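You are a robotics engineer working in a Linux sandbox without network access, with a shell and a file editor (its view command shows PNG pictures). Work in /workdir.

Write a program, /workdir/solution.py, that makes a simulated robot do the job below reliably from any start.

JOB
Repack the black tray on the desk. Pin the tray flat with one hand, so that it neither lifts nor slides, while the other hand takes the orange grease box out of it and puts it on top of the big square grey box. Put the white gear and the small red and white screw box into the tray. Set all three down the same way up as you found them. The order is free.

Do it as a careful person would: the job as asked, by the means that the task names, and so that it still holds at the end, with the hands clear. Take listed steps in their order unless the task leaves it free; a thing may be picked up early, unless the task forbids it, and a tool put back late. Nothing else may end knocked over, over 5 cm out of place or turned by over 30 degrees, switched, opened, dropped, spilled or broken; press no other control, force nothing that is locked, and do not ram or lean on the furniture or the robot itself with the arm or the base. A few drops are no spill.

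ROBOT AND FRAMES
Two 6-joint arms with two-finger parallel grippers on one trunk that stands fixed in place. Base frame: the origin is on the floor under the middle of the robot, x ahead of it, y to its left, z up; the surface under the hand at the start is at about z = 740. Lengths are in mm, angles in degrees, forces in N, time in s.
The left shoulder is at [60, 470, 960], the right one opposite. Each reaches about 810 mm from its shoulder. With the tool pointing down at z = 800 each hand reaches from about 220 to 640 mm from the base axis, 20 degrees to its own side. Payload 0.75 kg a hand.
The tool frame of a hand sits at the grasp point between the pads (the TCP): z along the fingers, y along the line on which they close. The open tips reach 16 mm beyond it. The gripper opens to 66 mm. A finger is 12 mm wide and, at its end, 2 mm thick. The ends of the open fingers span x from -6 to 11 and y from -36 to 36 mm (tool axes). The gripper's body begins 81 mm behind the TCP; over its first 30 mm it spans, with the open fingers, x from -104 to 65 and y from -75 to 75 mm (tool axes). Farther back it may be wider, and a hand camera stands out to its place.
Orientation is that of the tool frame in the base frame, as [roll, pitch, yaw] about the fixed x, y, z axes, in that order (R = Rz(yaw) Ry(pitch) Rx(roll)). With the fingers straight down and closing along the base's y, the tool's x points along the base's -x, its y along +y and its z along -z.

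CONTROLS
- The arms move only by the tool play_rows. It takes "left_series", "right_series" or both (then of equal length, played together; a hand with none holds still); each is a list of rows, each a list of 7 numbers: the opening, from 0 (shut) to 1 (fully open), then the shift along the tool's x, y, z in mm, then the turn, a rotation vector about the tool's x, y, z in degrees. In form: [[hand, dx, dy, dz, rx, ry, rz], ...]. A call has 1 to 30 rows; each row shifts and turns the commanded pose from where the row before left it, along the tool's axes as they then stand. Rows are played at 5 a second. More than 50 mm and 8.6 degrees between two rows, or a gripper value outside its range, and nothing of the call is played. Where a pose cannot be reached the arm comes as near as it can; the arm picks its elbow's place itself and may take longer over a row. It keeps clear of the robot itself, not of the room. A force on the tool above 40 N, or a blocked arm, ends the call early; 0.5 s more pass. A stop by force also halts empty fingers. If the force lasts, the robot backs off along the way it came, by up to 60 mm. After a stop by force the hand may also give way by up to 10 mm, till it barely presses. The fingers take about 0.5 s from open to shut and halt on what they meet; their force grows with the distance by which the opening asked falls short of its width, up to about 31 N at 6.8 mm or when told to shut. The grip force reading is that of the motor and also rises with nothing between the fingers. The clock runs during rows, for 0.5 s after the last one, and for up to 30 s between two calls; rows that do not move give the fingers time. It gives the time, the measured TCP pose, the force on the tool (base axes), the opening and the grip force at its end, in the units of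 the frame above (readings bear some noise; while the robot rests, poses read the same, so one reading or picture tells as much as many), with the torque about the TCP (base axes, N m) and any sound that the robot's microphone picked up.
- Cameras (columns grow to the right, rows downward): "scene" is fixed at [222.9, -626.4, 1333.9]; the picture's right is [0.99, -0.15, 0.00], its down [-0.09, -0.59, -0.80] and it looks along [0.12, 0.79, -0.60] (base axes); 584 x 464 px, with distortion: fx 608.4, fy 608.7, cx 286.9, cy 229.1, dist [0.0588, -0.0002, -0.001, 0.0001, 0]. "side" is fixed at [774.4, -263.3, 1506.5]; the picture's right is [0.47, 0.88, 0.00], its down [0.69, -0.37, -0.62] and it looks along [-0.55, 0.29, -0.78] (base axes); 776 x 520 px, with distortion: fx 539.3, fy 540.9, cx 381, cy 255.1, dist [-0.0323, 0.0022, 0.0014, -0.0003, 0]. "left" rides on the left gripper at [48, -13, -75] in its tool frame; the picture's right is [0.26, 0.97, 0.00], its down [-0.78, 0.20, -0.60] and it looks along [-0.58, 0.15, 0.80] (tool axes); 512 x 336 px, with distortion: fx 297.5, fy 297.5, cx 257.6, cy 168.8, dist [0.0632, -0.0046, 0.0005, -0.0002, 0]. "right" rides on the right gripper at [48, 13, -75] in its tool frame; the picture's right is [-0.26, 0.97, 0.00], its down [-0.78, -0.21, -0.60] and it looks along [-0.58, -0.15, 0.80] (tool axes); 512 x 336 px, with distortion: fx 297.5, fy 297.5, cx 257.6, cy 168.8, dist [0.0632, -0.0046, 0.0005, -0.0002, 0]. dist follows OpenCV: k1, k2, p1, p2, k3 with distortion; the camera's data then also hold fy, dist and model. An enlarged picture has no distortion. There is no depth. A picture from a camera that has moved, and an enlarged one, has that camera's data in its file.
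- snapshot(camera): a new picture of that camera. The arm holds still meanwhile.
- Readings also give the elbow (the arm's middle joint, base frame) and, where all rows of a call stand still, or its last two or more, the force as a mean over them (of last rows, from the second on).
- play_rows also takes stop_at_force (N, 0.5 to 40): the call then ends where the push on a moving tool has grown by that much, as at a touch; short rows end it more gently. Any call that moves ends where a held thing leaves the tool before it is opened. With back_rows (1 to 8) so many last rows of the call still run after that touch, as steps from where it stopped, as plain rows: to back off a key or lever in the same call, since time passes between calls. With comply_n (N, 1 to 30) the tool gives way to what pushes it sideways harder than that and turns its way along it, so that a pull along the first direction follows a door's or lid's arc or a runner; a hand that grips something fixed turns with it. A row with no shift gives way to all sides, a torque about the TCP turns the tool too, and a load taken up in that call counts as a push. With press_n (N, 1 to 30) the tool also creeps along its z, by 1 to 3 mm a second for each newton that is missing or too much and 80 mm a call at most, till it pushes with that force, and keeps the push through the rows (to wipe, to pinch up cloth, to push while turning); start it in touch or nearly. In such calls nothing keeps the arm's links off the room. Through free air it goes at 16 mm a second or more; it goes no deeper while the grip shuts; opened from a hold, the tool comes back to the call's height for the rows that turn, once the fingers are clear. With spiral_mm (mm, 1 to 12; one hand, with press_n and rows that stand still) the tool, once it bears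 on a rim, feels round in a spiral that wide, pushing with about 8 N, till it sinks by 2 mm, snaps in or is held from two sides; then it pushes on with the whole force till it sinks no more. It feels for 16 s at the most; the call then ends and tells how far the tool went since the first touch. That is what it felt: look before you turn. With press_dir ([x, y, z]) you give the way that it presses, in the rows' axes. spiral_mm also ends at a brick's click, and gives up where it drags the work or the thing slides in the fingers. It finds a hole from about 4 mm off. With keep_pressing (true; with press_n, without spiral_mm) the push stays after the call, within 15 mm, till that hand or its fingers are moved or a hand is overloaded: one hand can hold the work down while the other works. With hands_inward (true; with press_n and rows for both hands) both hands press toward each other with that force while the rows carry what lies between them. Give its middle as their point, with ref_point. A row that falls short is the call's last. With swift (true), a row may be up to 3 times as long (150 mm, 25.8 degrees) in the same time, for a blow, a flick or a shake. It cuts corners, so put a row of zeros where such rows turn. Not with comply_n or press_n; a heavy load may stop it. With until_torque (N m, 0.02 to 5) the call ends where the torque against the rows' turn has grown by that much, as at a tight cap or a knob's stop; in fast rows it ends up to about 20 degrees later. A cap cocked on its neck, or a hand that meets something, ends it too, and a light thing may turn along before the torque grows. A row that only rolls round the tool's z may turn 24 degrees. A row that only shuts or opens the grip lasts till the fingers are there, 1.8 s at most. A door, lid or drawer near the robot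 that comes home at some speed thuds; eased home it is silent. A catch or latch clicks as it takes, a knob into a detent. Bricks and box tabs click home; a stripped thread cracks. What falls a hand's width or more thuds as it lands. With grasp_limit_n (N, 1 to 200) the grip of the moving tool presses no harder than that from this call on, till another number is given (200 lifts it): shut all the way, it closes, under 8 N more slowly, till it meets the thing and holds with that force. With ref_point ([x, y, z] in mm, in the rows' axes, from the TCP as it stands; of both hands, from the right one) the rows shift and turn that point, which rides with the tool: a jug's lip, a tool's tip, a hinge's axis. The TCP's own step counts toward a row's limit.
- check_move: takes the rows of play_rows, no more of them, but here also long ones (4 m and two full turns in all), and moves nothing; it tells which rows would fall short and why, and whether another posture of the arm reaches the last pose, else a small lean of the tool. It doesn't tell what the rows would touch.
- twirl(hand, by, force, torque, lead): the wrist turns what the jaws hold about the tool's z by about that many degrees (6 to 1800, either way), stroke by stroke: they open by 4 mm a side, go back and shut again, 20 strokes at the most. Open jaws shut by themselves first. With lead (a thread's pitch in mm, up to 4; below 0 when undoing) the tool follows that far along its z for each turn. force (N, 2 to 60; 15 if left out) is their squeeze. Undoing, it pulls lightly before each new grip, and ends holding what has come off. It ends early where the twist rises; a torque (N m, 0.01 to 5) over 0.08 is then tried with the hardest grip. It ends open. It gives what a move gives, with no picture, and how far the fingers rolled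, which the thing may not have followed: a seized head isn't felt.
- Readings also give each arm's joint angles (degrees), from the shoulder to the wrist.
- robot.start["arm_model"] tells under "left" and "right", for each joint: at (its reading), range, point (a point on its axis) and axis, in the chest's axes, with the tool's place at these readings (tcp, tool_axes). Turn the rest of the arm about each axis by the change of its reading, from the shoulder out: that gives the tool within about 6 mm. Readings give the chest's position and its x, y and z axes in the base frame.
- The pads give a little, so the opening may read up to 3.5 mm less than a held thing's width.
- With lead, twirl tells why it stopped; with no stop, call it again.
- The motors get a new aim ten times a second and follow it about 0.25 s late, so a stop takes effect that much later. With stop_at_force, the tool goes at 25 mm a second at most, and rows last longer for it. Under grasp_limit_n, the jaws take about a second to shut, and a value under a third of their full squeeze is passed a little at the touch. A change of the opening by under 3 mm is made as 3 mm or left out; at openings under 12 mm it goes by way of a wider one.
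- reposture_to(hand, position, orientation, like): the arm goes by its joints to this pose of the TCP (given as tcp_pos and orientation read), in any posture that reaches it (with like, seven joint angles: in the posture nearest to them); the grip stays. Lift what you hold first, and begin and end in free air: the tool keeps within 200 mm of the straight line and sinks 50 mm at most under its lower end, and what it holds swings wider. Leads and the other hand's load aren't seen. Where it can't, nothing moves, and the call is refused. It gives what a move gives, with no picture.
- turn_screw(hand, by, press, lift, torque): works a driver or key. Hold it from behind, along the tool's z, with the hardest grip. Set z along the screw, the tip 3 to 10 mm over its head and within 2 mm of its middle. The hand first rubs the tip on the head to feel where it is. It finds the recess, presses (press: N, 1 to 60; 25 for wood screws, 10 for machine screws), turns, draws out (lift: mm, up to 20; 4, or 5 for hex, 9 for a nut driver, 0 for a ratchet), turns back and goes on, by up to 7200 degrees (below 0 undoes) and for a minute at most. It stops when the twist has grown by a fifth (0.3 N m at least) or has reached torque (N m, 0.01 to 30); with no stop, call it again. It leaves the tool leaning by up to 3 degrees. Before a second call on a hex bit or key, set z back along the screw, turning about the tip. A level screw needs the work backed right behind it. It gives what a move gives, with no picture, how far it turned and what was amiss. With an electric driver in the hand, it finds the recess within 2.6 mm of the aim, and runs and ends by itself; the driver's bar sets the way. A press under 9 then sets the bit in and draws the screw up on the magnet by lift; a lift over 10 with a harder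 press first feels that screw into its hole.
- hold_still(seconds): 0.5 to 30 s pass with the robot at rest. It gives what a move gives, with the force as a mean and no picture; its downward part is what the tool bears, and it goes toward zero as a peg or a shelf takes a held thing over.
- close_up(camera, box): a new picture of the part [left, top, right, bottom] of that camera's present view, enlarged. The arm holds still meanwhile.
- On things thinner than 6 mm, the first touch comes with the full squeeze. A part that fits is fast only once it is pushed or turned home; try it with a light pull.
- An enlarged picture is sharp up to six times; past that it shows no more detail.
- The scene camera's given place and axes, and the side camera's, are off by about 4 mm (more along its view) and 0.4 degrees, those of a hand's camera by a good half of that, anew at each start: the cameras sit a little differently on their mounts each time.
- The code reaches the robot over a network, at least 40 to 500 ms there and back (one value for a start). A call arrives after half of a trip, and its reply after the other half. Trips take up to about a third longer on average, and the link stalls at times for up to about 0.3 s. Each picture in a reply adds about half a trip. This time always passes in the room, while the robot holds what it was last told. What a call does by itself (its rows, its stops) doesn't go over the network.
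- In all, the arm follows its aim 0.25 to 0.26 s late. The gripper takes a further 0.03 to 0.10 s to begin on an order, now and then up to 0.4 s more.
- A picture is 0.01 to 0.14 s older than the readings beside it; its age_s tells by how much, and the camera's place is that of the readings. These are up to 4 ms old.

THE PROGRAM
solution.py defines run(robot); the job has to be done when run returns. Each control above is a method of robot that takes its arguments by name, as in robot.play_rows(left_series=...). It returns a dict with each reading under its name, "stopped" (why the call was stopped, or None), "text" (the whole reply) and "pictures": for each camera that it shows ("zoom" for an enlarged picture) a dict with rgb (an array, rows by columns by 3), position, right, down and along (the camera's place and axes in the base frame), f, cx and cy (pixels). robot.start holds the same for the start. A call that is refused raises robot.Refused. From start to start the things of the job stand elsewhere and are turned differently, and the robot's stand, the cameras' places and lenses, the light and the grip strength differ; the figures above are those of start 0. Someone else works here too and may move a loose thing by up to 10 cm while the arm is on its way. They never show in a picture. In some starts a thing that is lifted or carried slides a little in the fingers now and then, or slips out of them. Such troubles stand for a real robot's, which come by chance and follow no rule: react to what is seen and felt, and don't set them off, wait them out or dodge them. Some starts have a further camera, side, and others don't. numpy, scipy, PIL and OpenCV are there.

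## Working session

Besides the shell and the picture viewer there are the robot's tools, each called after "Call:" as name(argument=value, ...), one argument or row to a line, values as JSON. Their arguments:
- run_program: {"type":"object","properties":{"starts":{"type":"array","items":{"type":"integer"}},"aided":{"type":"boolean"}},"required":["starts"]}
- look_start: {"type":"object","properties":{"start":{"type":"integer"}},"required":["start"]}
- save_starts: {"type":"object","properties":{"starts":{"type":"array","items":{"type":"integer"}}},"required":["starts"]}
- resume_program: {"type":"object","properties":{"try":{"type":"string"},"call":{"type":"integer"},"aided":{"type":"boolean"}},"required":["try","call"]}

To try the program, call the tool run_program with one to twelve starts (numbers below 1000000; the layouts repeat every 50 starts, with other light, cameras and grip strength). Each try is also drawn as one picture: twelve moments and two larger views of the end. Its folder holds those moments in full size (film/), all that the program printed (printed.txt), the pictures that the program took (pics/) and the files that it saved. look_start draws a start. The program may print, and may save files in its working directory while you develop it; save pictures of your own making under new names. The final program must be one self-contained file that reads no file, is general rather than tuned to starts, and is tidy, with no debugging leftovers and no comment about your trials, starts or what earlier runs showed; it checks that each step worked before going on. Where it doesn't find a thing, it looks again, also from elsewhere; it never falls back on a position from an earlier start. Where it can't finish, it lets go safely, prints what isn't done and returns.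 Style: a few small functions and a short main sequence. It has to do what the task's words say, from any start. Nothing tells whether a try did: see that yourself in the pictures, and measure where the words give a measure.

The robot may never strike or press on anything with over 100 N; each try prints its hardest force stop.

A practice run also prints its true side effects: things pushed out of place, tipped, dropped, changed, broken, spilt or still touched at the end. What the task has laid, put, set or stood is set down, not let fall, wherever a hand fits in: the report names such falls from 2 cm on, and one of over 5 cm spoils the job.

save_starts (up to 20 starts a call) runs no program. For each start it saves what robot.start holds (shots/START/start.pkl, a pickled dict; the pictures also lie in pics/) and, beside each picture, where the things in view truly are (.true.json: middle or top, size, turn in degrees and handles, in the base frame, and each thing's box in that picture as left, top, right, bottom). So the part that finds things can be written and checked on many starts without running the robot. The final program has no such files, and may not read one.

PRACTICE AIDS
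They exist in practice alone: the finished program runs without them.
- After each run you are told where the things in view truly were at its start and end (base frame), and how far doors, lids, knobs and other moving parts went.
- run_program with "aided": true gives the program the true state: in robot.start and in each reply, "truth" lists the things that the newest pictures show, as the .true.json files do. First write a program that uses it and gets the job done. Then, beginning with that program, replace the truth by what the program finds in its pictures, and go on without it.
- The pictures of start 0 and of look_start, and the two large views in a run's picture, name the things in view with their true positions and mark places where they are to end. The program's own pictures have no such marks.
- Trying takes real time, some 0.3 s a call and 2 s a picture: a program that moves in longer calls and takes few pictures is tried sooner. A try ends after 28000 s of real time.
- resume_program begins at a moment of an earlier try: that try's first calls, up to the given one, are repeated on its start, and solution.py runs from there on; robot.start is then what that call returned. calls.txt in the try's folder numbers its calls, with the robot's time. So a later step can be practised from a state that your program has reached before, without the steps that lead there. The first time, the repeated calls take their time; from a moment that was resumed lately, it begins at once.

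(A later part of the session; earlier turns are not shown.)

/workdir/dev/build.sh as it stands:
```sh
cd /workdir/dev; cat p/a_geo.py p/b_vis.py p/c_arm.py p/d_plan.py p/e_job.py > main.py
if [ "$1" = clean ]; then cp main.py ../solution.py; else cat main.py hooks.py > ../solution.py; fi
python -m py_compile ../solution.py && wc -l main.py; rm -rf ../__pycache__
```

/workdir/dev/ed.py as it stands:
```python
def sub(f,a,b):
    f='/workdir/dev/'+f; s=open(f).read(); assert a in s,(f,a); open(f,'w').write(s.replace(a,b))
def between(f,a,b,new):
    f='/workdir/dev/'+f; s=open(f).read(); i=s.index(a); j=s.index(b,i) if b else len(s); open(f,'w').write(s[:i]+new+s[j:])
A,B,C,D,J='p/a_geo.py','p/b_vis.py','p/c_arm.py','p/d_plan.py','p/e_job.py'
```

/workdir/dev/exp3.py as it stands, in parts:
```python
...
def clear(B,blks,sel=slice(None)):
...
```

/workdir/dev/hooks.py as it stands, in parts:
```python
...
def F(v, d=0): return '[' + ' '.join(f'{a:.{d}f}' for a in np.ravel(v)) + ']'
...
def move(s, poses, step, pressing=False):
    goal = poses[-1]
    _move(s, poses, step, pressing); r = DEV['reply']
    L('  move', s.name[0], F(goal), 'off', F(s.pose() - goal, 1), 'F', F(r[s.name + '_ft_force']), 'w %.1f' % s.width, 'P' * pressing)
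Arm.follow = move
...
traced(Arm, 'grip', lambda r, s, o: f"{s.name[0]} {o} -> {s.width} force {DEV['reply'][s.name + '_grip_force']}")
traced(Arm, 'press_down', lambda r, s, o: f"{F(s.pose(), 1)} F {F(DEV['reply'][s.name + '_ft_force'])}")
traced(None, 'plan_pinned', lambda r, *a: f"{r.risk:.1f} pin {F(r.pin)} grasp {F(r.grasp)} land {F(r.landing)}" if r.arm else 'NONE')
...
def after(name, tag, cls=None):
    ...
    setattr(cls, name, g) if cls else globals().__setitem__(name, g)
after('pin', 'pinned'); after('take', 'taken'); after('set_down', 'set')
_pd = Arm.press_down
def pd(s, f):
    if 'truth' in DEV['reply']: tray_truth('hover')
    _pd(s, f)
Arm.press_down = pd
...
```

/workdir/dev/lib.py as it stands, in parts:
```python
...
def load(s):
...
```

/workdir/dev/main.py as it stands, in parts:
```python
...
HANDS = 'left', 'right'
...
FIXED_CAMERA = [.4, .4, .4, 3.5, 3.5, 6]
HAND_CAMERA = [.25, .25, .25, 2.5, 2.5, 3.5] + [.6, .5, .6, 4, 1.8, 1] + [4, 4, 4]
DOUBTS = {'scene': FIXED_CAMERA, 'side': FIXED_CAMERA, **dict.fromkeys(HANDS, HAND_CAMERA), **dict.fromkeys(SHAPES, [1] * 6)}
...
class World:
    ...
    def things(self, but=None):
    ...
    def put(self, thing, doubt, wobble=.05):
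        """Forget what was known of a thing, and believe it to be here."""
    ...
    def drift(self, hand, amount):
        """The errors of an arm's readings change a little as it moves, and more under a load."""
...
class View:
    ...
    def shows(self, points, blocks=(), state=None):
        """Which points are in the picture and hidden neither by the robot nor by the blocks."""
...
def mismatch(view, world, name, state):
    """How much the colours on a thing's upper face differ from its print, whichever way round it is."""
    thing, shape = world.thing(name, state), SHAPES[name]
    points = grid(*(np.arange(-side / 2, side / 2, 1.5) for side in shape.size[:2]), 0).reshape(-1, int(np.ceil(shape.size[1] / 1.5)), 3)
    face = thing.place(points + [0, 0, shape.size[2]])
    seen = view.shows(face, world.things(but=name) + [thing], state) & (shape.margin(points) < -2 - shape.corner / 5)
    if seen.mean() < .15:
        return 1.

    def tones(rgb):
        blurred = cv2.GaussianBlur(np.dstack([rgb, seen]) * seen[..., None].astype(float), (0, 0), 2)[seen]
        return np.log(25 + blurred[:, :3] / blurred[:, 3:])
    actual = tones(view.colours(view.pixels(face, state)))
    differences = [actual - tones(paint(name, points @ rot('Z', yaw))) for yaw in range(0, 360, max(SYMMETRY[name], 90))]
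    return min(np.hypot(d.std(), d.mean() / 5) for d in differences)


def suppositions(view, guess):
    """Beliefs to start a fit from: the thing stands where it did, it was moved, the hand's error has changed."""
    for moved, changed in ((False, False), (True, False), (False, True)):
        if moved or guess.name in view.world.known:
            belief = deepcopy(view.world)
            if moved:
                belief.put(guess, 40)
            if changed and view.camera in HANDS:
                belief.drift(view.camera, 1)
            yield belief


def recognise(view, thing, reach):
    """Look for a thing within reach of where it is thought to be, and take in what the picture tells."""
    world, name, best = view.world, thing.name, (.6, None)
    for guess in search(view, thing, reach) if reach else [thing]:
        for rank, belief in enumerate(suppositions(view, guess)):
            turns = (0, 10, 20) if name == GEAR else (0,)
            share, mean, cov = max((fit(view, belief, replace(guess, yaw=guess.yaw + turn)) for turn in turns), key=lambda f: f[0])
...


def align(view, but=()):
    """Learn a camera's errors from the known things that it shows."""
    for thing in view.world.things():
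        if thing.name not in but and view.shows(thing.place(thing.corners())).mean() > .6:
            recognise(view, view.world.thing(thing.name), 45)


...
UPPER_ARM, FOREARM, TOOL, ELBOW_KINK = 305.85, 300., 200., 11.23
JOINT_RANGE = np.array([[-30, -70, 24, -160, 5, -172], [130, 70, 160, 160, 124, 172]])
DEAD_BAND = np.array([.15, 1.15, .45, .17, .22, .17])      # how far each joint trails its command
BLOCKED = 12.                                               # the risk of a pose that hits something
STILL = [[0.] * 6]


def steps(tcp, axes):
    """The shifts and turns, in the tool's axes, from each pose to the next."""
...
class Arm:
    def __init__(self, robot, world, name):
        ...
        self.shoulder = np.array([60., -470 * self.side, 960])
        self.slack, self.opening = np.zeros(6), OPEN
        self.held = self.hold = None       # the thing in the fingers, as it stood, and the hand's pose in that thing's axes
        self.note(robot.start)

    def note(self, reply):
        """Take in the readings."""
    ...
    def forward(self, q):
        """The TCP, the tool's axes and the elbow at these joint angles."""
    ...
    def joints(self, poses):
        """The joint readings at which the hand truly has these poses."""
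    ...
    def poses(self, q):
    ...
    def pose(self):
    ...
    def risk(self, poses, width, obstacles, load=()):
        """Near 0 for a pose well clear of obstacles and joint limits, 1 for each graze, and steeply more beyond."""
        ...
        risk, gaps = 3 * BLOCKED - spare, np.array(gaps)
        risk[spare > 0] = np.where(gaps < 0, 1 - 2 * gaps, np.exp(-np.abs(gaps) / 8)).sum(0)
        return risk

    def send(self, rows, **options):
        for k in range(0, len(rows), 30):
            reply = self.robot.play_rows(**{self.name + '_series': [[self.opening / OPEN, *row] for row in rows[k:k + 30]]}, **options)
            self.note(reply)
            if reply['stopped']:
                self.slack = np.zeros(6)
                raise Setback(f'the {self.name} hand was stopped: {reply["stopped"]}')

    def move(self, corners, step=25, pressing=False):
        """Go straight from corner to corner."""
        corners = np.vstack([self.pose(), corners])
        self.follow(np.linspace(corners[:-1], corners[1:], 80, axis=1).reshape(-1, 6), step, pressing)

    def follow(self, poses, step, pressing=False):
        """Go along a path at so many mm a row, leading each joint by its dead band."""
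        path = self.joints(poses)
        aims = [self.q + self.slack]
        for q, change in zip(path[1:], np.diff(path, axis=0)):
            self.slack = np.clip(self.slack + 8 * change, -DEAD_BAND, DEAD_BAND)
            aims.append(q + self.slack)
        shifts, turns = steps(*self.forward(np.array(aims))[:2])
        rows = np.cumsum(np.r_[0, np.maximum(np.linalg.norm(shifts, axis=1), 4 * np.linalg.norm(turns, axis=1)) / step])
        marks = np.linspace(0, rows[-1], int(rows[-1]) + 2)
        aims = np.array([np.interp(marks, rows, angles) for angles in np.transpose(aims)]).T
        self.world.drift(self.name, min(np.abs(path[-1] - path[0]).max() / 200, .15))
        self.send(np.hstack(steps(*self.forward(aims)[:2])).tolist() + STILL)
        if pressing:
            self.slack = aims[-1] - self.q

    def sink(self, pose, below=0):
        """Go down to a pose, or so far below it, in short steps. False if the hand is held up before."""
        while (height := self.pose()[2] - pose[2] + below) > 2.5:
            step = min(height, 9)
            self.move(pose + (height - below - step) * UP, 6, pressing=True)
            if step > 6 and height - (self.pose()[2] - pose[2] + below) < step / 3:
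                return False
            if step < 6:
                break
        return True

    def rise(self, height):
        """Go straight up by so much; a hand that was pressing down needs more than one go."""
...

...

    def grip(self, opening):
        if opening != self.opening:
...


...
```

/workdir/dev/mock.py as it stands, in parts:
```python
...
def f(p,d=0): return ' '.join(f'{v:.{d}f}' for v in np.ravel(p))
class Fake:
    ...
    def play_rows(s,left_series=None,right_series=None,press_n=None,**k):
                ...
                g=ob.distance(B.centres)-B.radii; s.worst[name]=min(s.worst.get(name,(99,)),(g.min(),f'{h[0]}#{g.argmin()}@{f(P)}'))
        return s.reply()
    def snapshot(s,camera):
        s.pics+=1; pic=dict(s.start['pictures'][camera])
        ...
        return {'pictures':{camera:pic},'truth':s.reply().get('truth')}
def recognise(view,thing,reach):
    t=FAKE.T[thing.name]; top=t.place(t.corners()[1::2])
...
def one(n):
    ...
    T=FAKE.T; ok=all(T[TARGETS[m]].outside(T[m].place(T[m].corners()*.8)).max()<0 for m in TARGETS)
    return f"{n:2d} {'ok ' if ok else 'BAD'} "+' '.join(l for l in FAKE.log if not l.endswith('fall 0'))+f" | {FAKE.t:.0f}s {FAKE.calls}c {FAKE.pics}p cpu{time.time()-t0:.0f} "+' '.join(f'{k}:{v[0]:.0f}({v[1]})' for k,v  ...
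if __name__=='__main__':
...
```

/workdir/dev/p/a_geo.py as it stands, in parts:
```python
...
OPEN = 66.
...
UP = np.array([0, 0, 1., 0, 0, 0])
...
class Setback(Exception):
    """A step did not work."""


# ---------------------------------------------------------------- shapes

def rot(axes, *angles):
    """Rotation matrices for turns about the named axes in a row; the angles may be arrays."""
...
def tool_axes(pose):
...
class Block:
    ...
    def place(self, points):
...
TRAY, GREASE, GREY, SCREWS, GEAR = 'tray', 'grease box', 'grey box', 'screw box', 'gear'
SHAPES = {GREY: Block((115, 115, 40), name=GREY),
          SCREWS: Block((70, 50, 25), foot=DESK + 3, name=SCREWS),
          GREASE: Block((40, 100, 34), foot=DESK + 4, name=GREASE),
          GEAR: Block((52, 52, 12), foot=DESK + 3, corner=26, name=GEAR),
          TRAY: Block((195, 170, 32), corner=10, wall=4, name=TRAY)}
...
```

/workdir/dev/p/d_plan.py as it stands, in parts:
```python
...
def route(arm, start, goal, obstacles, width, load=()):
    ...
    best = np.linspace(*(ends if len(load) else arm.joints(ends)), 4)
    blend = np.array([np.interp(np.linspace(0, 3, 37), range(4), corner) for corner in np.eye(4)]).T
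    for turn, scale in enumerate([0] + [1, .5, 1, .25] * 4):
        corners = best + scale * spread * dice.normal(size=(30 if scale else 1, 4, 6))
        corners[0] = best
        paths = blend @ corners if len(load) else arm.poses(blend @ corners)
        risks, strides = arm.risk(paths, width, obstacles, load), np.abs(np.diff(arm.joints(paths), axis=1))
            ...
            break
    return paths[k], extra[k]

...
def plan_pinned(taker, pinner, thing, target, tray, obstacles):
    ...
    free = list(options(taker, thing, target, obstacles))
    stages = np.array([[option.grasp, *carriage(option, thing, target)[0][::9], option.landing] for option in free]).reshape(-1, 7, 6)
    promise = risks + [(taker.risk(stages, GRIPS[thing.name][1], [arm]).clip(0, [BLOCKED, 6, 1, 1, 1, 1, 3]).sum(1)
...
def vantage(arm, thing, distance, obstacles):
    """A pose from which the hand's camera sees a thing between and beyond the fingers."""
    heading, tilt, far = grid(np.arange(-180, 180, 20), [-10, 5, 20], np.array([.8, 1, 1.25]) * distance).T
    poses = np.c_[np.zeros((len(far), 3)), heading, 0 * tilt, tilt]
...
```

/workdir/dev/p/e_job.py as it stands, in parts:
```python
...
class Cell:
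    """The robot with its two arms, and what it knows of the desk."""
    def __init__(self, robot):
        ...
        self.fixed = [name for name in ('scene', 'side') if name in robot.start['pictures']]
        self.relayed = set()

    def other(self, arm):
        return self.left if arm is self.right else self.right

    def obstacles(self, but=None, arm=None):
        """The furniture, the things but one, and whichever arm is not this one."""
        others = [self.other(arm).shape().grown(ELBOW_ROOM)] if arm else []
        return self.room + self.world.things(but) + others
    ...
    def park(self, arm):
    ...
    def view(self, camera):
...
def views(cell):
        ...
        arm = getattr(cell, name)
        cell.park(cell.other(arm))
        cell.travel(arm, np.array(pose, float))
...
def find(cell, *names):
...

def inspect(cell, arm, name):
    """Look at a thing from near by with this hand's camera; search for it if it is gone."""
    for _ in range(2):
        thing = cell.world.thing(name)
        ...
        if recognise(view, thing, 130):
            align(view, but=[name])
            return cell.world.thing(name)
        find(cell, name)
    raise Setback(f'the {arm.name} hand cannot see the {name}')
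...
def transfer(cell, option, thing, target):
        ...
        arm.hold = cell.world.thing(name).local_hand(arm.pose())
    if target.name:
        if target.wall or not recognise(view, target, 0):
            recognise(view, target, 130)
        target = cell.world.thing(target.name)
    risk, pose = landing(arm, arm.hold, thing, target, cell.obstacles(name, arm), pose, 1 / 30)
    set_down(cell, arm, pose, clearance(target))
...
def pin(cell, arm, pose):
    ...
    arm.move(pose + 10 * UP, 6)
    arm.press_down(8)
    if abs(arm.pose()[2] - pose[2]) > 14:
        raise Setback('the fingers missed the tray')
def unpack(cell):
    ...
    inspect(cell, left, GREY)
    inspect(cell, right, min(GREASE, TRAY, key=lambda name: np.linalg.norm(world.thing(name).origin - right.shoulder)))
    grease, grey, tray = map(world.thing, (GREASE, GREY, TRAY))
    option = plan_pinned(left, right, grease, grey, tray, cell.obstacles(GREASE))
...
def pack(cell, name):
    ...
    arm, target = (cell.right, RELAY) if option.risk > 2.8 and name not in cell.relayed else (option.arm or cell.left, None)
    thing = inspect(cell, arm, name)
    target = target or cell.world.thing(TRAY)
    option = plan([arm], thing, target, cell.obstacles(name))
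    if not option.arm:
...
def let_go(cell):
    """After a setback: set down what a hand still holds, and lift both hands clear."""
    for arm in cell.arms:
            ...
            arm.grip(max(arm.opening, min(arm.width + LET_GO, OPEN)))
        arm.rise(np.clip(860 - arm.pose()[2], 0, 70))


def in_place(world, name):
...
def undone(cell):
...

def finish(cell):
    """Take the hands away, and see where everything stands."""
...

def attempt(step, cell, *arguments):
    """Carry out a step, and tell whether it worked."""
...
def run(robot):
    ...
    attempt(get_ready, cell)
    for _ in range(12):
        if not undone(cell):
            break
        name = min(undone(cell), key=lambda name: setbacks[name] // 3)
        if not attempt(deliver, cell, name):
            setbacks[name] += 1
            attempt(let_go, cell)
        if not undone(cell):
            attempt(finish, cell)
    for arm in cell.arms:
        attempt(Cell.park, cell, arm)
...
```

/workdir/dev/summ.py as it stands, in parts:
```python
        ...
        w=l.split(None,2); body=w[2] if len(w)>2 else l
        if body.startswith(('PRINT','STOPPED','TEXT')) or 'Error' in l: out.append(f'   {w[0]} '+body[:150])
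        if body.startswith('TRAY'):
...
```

View /workdir/dev/v.png

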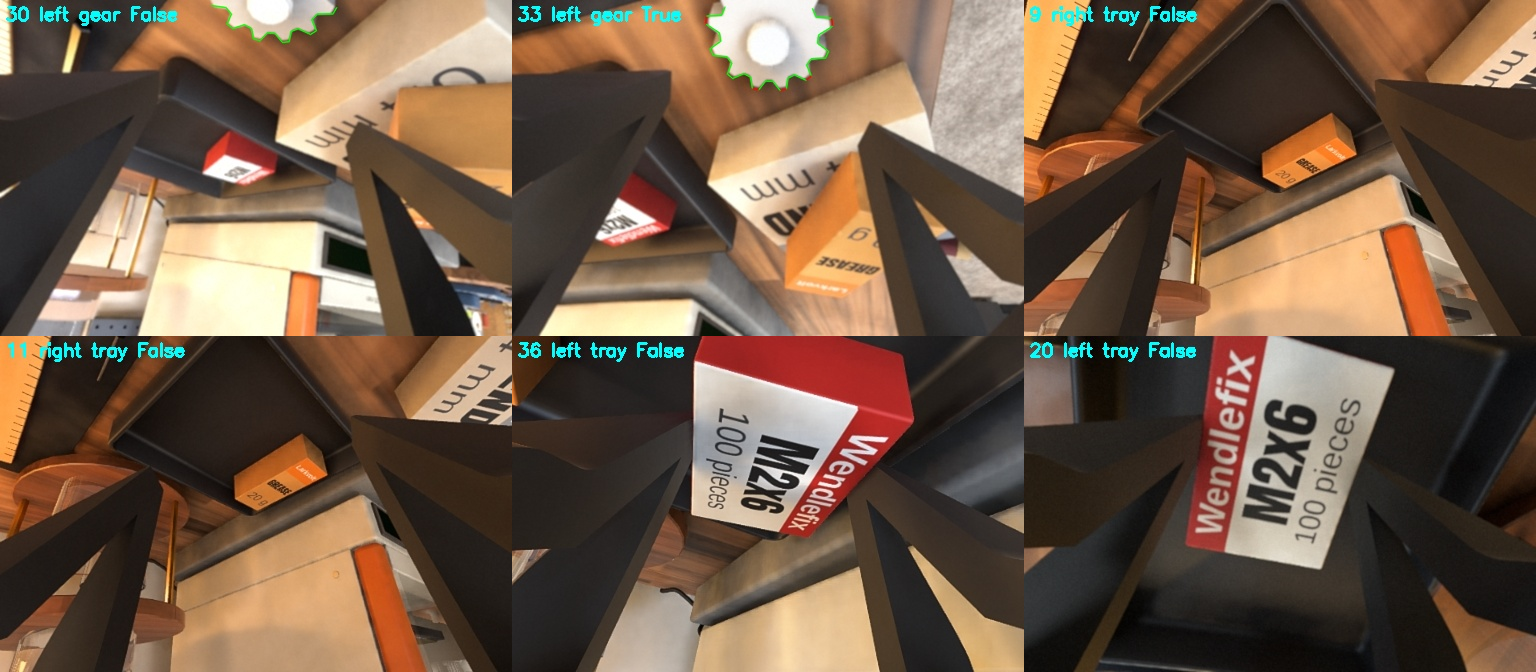

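```bash
cd /workdir/dev; export OMP_NUM_THREADS=1 OPENBLAS_NUM_THREADS=1; cat > e1.py <<'EOF'
from ed import *
sub(A,'''    """A step did not work."""
''','''    """A step did not work."""


class Overload(Setback):
    """A force stopped a hand."""
''')
between(C,'    def send(self, rows','    def sink(self',
'''    def send(self, rows, **options):
        for k in range(0, len(rows), 30):
            reply = self.robot.play_rows(**{self.name + '_series': [[self.opening / OPEN, *row] for row in rows[k:k + 30]]}, **options)
            self.note(reply)
            self.partner.note(reply)
            if reply['stopped']:
                self.slack, self.partner.slack = np.zeros((2, 6))
                raise (Overload if 'force' in reply['stopped'] else Setback)(reply['stopped'])
            if 'out of reach' in reply['text']:
                raise Setback(f'the {self.name} hand falls short')

    def move(self, corners, step=25, pressing=False):
        """Go straight from corner to corner."""
        corners = np.vstack([self.pose(), corners])
        self.follow(np.linspace(corners[:-1], corners[1:], 80, axis=1).reshape(-1, 6), step, pressing)

    def lead(self, path):
        """Commands that take the joints along a path, each led by its dead band, and the rows each needs at least.

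        Far out, the friction of shoulder and elbow together reads as a force that stops the arm. There they take turns.
        """
        last = path[0]
        yield self.q + self.slack, 0
        for k, q in enumerate(path[1:], 2):
            if q[2] > self.far_out:
                self.slack = np.clip(self.slack + 8 * (q - last), -DEAD_BAND, DEAD_BAND)
                yield q + self.slack, 0
                last = q
            elif np.abs(q - last)[1:3].max() > 2.5 or k == len(path):
                lifted = np.r_[q[0], np.minimum(last, q)[1:3], (last + q)[3:] / 2]
                for start, end in (last, lifted), (lifted, q):
                    self.slack = np.clip(8 * (end - start), -DEAD_BAND, DEAD_BAND)
                    yield from [(end + self.slack, 1)] * 2
                last = q

    def follow(self, poses, step, pressing=False):
        """Go along a path at so many mm a row."""
        path = self.joints(poses)
        aims, least = map(np.array, zip(*self.lead(path)))
        shifts, turns = (np.linalg.norm(part, axis=1) for part in steps(*self.forward(aims)[:2]))
        rows = np.cumsum(np.r_[0, np.max([shifts / step, 4 * turns / step, least[1:]], 0)])
        marks = np.linspace(0, rows[-1], int(rows[-1]) + 2)
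        aims = np.array([np.interp(marks, rows, angles) for angles in aims.T]).T
        self.world.drift(self.name, min(np.abs(path[-1] - path[0]).max() / 200, .15))
        try:
            self.send(np.hstack(steps(*self.forward(aims)[:2])).tolist() + STILL)
        except Overload:
            if not self.far_out < self.q[2] + 3 < BENT:
                raise
            self.far_out = BENT
            if self.partner.pushing:
                self.partner.press_down()
            return self.follow(np.vstack([self.pose(), poses[np.abs(path - self.q).max(1).argmin():]]), step, pressing)
        if pressing:
            self.slack = aims[-1] - self.q

''')
between(C,'    def rise(self, height):','    def grip(self',
'''    def push_direction(self):
        """Down, and a little toward the shoulder, since the arm gives way outward under an upward load."""
        inward = (self.shoulder - self.pose()[:3]) * [1, 1, 0]
        return np.r_[.37 * inward / np.linalg.norm(inward), 0, 0, 0] - UP

    def press_down(self):
        """Press down until the hand sinks no more, and go on pressing until it rises."""
        self.pushing = True
        for _ in range(3):
            before, way = self.pose(), self.push_direction()[:3]
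            self.send(STILL * 8, press_n=PIN_FORCE, press_dir=(way @ tool_axes(before)).tolist(), keep_pressing=True)
            if before[2] - self.pose()[2] < 1.5:
                break

    def rise(self, height):
        """Go up by so much, or back the way it pushed; a hand that was pressing down needs more than one go."""
        goal = self.pose() + height * (-self.push_direction() if self.pushing else UP)
        self.pushing = False
        for _ in range(3):
            if self.pose()[2] < goal[2] - min(8, height / 2):
                self.move(goal, 10)

''')
sub(C,'''        self.slack, self.opening = np.zeros(6), OPEN
''','''        self.slack, self.opening = np.zeros(6), OPEN
        self.partner, self.pushing, self.far_out = None, False, STRAIGHT
''')
sub(C,'''STILL = [[0.] * 6]
''','''STRAIGHT, BENT = 46., 68.                                   # elbow angles: its friction can stop the arm, or never does
PIN_FORCE = 8
STILL = [[0.] * 6]
''')
sub(C,"[[-30, -70, 24,","[[-30, -70, 34,")
sub(C,"        risk[spare > 0] = np.where(gaps < 0, 1 - 2 * gaps, np.exp(-np.abs(gaps) / 8)).sum(0)\n","        risk[spare > 0] = np.where(gaps < 0, 1 - 2 * gaps, np.exp(-np.abs(gaps) / 8)).sum(0)\n")
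sub(B,"[.6, .5, .6, 4, 1.8, 1]","[.6, .5, .6, 4, 1.8, 3]")
sub(B,'''    if seen.mean() < .15:
        return 1.
''','''    if seen.mean() < .15:
        return .3
''')
between(B,'def suppositions(','def recognise(',
'''def suppositions(view, guess):
    """Beliefs to start a fit from: the thing stands where it did, it was moved, the hand's error has changed, it lies askew."""
    known, by_hand = guess.name in view.world.known, view.camera in HANDS
    for rank, possible in enumerate([known, True, known and by_hand, by_hand and guess.name not in (TRAY, GREY)]):
        if possible:
            belief = deepcopy(view.world)
            if rank % 2:
                belief.put(guess, 40, 12 if rank == 3 else .05)
            if rank == 2:
                belief.drift(view.camera, 1)
            yield rank * known, belief


''')
sub(B,"for rank, belief in enumerate(suppositions(view, guess)):","for rank, belief in suppositions(view, guess):")
sub(B,"yield rank * known, belief","yield rank - (not known), belief")
between(B,'def align(',None,'''def align(view, but=()):
    """Learn a camera's errors from the known things that it shows. Gives the names of those it has recognised."""
    return [thing.name for thing in view.world.things()
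            if thing.name not in (GEAR, *but) and view.shows(thing.place(thing.corners())).mean() > .6
            and recognise(view, view.world.thing(thing.name), 45)]
''')
sub(D,"np.array([.8, 1, 1.25]) * distance","np.array([.8, 1, 1.25, 1.6]) * distance")
sub(D,'''    blend = np.array([np.interp(np.linspace(0, 3, 37), range(4), corner) for corner in np.eye(4)]).T
''','''    blend = np.array([np.interp(np.linspace(0, 3, 145), range(4), corner) for corner in np.eye(4)]).T
    as_poses = np.asarray if len(load) else arm.poses
''')
sub(D,"paths = blend @ corners if len(load) else arm.poses(blend @ corners)","paths = as_poses(blend[::4] @ corners)")
sub(D,"    return paths[k], extra[k]","    return as_poses(blend @ best), extra[k]")
sub(D,"[0][::9]","[0][::36]")
sub(J,'''        self.relayed = set()

    def other(self, arm):
        return self.left if arm is self.right else self.right
''','''        self.left.partner, self.right.partner = self.right, self.left
        self.relayed = set()
''')
sub(J,"self.other(arm)","arm.partner"); sub(J,"cell.other(arm)","arm.partner")
sub(J,'''    """Look at a thing from near by with this hand's camera; search for it if it is gone."""''','''    """Look at a thing from near by with this hand's camera; search for it if it is gone. Gives what else was seen."""''')
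sub(J,'''            align(view, but=[name])
            return cell.world.thing(name)
''','''            return align(view, but=[name])
''')
sub(J,'''    thing = inspect(cell, arm, name)
    target = target or cell.world.thing(TRAY)
''','''    inspect(cell, arm, name)
    thing, target = cell.world.thing(name), target or cell.world.thing(TRAY)
''')
sub(J,'''    inspect(cell, right, min(GREASE, TRAY, key=lambda name: np.linalg.norm(world.thing(name).origin - right.shoulder)))
''','''    inspect(cell, right, GREASE)
''')
sub(J,'''    """Look at a thing from near by with this hand's camera; search for it if it is gone. Gives what else was seen."""''','''    """Look at a thing from near by with this hand's camera; search for it if it is gone."""''')
sub(J,'''            return align(view, but=[name])
''','''            return align(view, but=[name])
''')
between(B,'def align(',None,'''def align(view, but=()):
    """Learn a camera's errors from the known boxes and the tray, as far as it shows them."""
    for thing in view.world.things():
        if thing.name not in (GEAR, *but) and view.shows(thing.place(thing.corners())).mean() > .6:
            recognise(view, view.world.thing(thing.name), 45)
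''')
sub(J,'''    if target.name:
        if target.wall or not recognise(view, target, 0):
            recognise(view, target, 130)
        target = cell.world.thing(target.name)
''','''    if target.name == GREY and (recognise(view, target, 0) or recognise(view, target, 130)):
        target = cell.world.thing(GREY)
''')
sub(J,"    arm.press_down(8)\n","    arm.press_down()\n")
sub(J,'''        arm.rise(np.clip(860 - arm.pose()[2], 0, 70))
''','''        arm.rise(np.clip(860 - arm.pose()[2], 0, 70))
        attempt(Cell.park, cell, arm)
''')
sub(J,'''    """After a setback: set down what a hand still holds, and lift both hands clear."""''','''    """After a setback: set down what a hand still holds, and take both hands away."""''')
between(J,'def finish(cell):','def attempt(','''def take_stock(cell):
    """Take the hands away, and see where everything stands."""
    for arm in cell.arms:
        cell.park(arm)
    find(cell, *SHAPES)


''')
sub(J,'''        if not attempt(deliver, cell, name):
            setbacks[name] += 1
            attempt(let_go, cell)
        if not undone(cell):
            attempt(finish, cell)
''','''        worked = attempt(deliver, cell, name)
        if not worked:
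            setbacks[name] += 1
            attempt(let_go, cell)
        if not (worked and undone(cell)):
            attempt(take_stock, cell)
''')
sub(J,"setbacks[name] // 3","setbacks[name] // 5")
sub(J,"for _ in range(12):","for _ in range(18):")
sub('hooks.py',"lambda r, s, o: f\"{F(s.pose(), 1)} F","lambda r, s: f\"{F(s.pose(), 1)} F")
sub('hooks.py',"def pd(s, f):","def pd(s):"); sub('hooks.py',"_pd(s, f)","_pd(s)")
sub('hooks.py',"'w %.1f' % s.width, 'P' * pressing)","'w %.1f' % s.width, 'P' * pressing, 'e%.0f' % s.q[2])")
sub('hooks.py',"after('pin', 'pinned');","after('unpack', 'unpinned'); after('pin', 'pinned');")
sub('mock.py',"        return s.reply()\n    def snapshot","        s.qmin=getattr(s,'qmin',{}); s.qmin[h]=min(s.qmin.get(h,999),a.q[2])\n        return s.reply()\n    def snapshot")
sub('mock.py',"cpu{time.time()-t0:.0f} ","cpu{time.time()-t0:.0f} e{f(list(FAKE.qmin.values()))} ")
EOF
python e1.py; sh build.sh; python mock.py 0 5 9 18 25 32 34 13 47 1 2 37 | cut -c1-300
```

```text
1127 main.py
 0 ok  | l 6.0 [0 -5 35]>16 pin[-79 -26 159 -49 -41] | l 1.4 [-38 0 21]>15 | r 1.0 [94 0 0]>120 | l 2.4 [-60 0 21]>-75 | 205s 87c 24p cpu7 e40 69 
 5 ok  | l 6.0 [0 -5 21]>22 pin[-79 -5 -70 60 0] | r 0.7 [36 0 0]>120 | l 1.3 [-60 0 21]>15 | r 1.0 [71 0 0]>90 | l 2.4 [-60 0 21]>-75 | 265s 110c 28p cpu19 e36 62 
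 9 ok  | l 5.3 [0 -10 21]>10 pin[-83 -85 46 -26 56] | r 0.6 [29 0 -7]>-60 | l 1.3 [-60 0 21]>15 | r 1.1 [54 0 0]>90 | l 2.4 [-60 0 21]>-75 | 244s 107c 28p cpu8 e40 69 
18 ok  | l 5.0 [-0 0 28]>49 pin[63 -95 -82 42 -31] | l 1.6 [-24 0 28]>15 | r 1.2 [58 0 0]>90 | r 2.7 [90 0 28]>75 | 203s 85c 23p cpu7 e43 41 
25 ok  | l 5.0 [-0 0 28]>44 pin[63 -95 -82 42 -31] | l 1.6 [-66 0 21]>15 | r 1.0 [55 0 7]>90 | r 2.7 [90 0 28]>75 | 203s 87c 23p cpu7 e43 41 
32 ok  | l 5.6 [0 -10 21]>56 pin[-75 -97 22 42 31] | l 1.4 [-85 0 28]>15 | r 1.1 [60 0 -7]>0 | l 2.1 [60 0 -21]>120 | 208s 90c 24p cpu7 e41 63 
34 ok  | l 5.0 [-0 0 28]>28 pin[63 -95 -82 42 -31] | l 1.8 [-73 0 21]>15 | r 2.3 [53 0 7]>90 | r 2.7 [90 0 28]>75 | 205s 87c 23p cpu7 e43 41 
13 ok  | l 4.8 [-181 -15 -7]>-174 pin[-41 -82 -21 50 0] | l 1.7 [-105 0 14]>29 | l 2.2 [-69 0 21]>-61 | 155s 69c 18p cpu7 e51 38 room2:5(l#24@538 183 778 -181 -15 -7)
47 ok  | l 5.8 [-89 20 7]>-121 pin[-66 -72 -19 50 0] | l 1.7 [-98 0 21]>16 | r 1.1 [75 0 7]>120 | r 3.4 [90 -0 21]>76 | 203s 87c 23p cpu6 e38 42 
 1 ok  | l 4.6 [-0 0 21]>-6 pin[-80 -96 19 49 41] | l 1.5 [-108 0 14]>30 | l 2.3 [-48 0 21]>-60 | 150s 67c 18p cpu6 e45 59 
 2 ok  | l 4.0 [0 0 14]>-33 pin[-86 -88 20 0 60] | l 1.5 [66 0 -14]>-90 | l 2.1 [-60 -0 21]>-60 | 146s 67c 19p cpu7 e47 73 
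37 ok  | l 5.1 [0 -5 14]>-6 pin[-75 -97 22 42 31] | l 1.8 [5 0 28]>30 | r 1.3 [49 0 -7]>-90 | l 2.7 [-90 0 7]>-75 | 223s 88c 23p cpu8 e38 59 
```

```bash
cd /workdir/dev; export OMP_NUM_THREADS=1 OPENBLAS_NUM_THREADS=1; python smoke.py; sed -i "s/body\[:150\]/re.sub(r'\\\\(the readings.*|; the commanded.*','',body)[:130]/; s/body.startswith(('PRINT','STOPPED','TEXT'))/body.startswith(('PRINT','STOPPED','TEXT')) and 'PRINT stopped' not in body/" summ.py; grep -n "PRINT" summ.py
```

```text
smoke: ok 113 lines
6:        if body.startswith(('PRINT','STOPPED','TEXT')) and 'PRINT stopped' not in body or 'Error' in l: out.append(f'   {w[0]} '+re.sub(r'\(the readings.*|; the commanded.*','',body)[:130])
```

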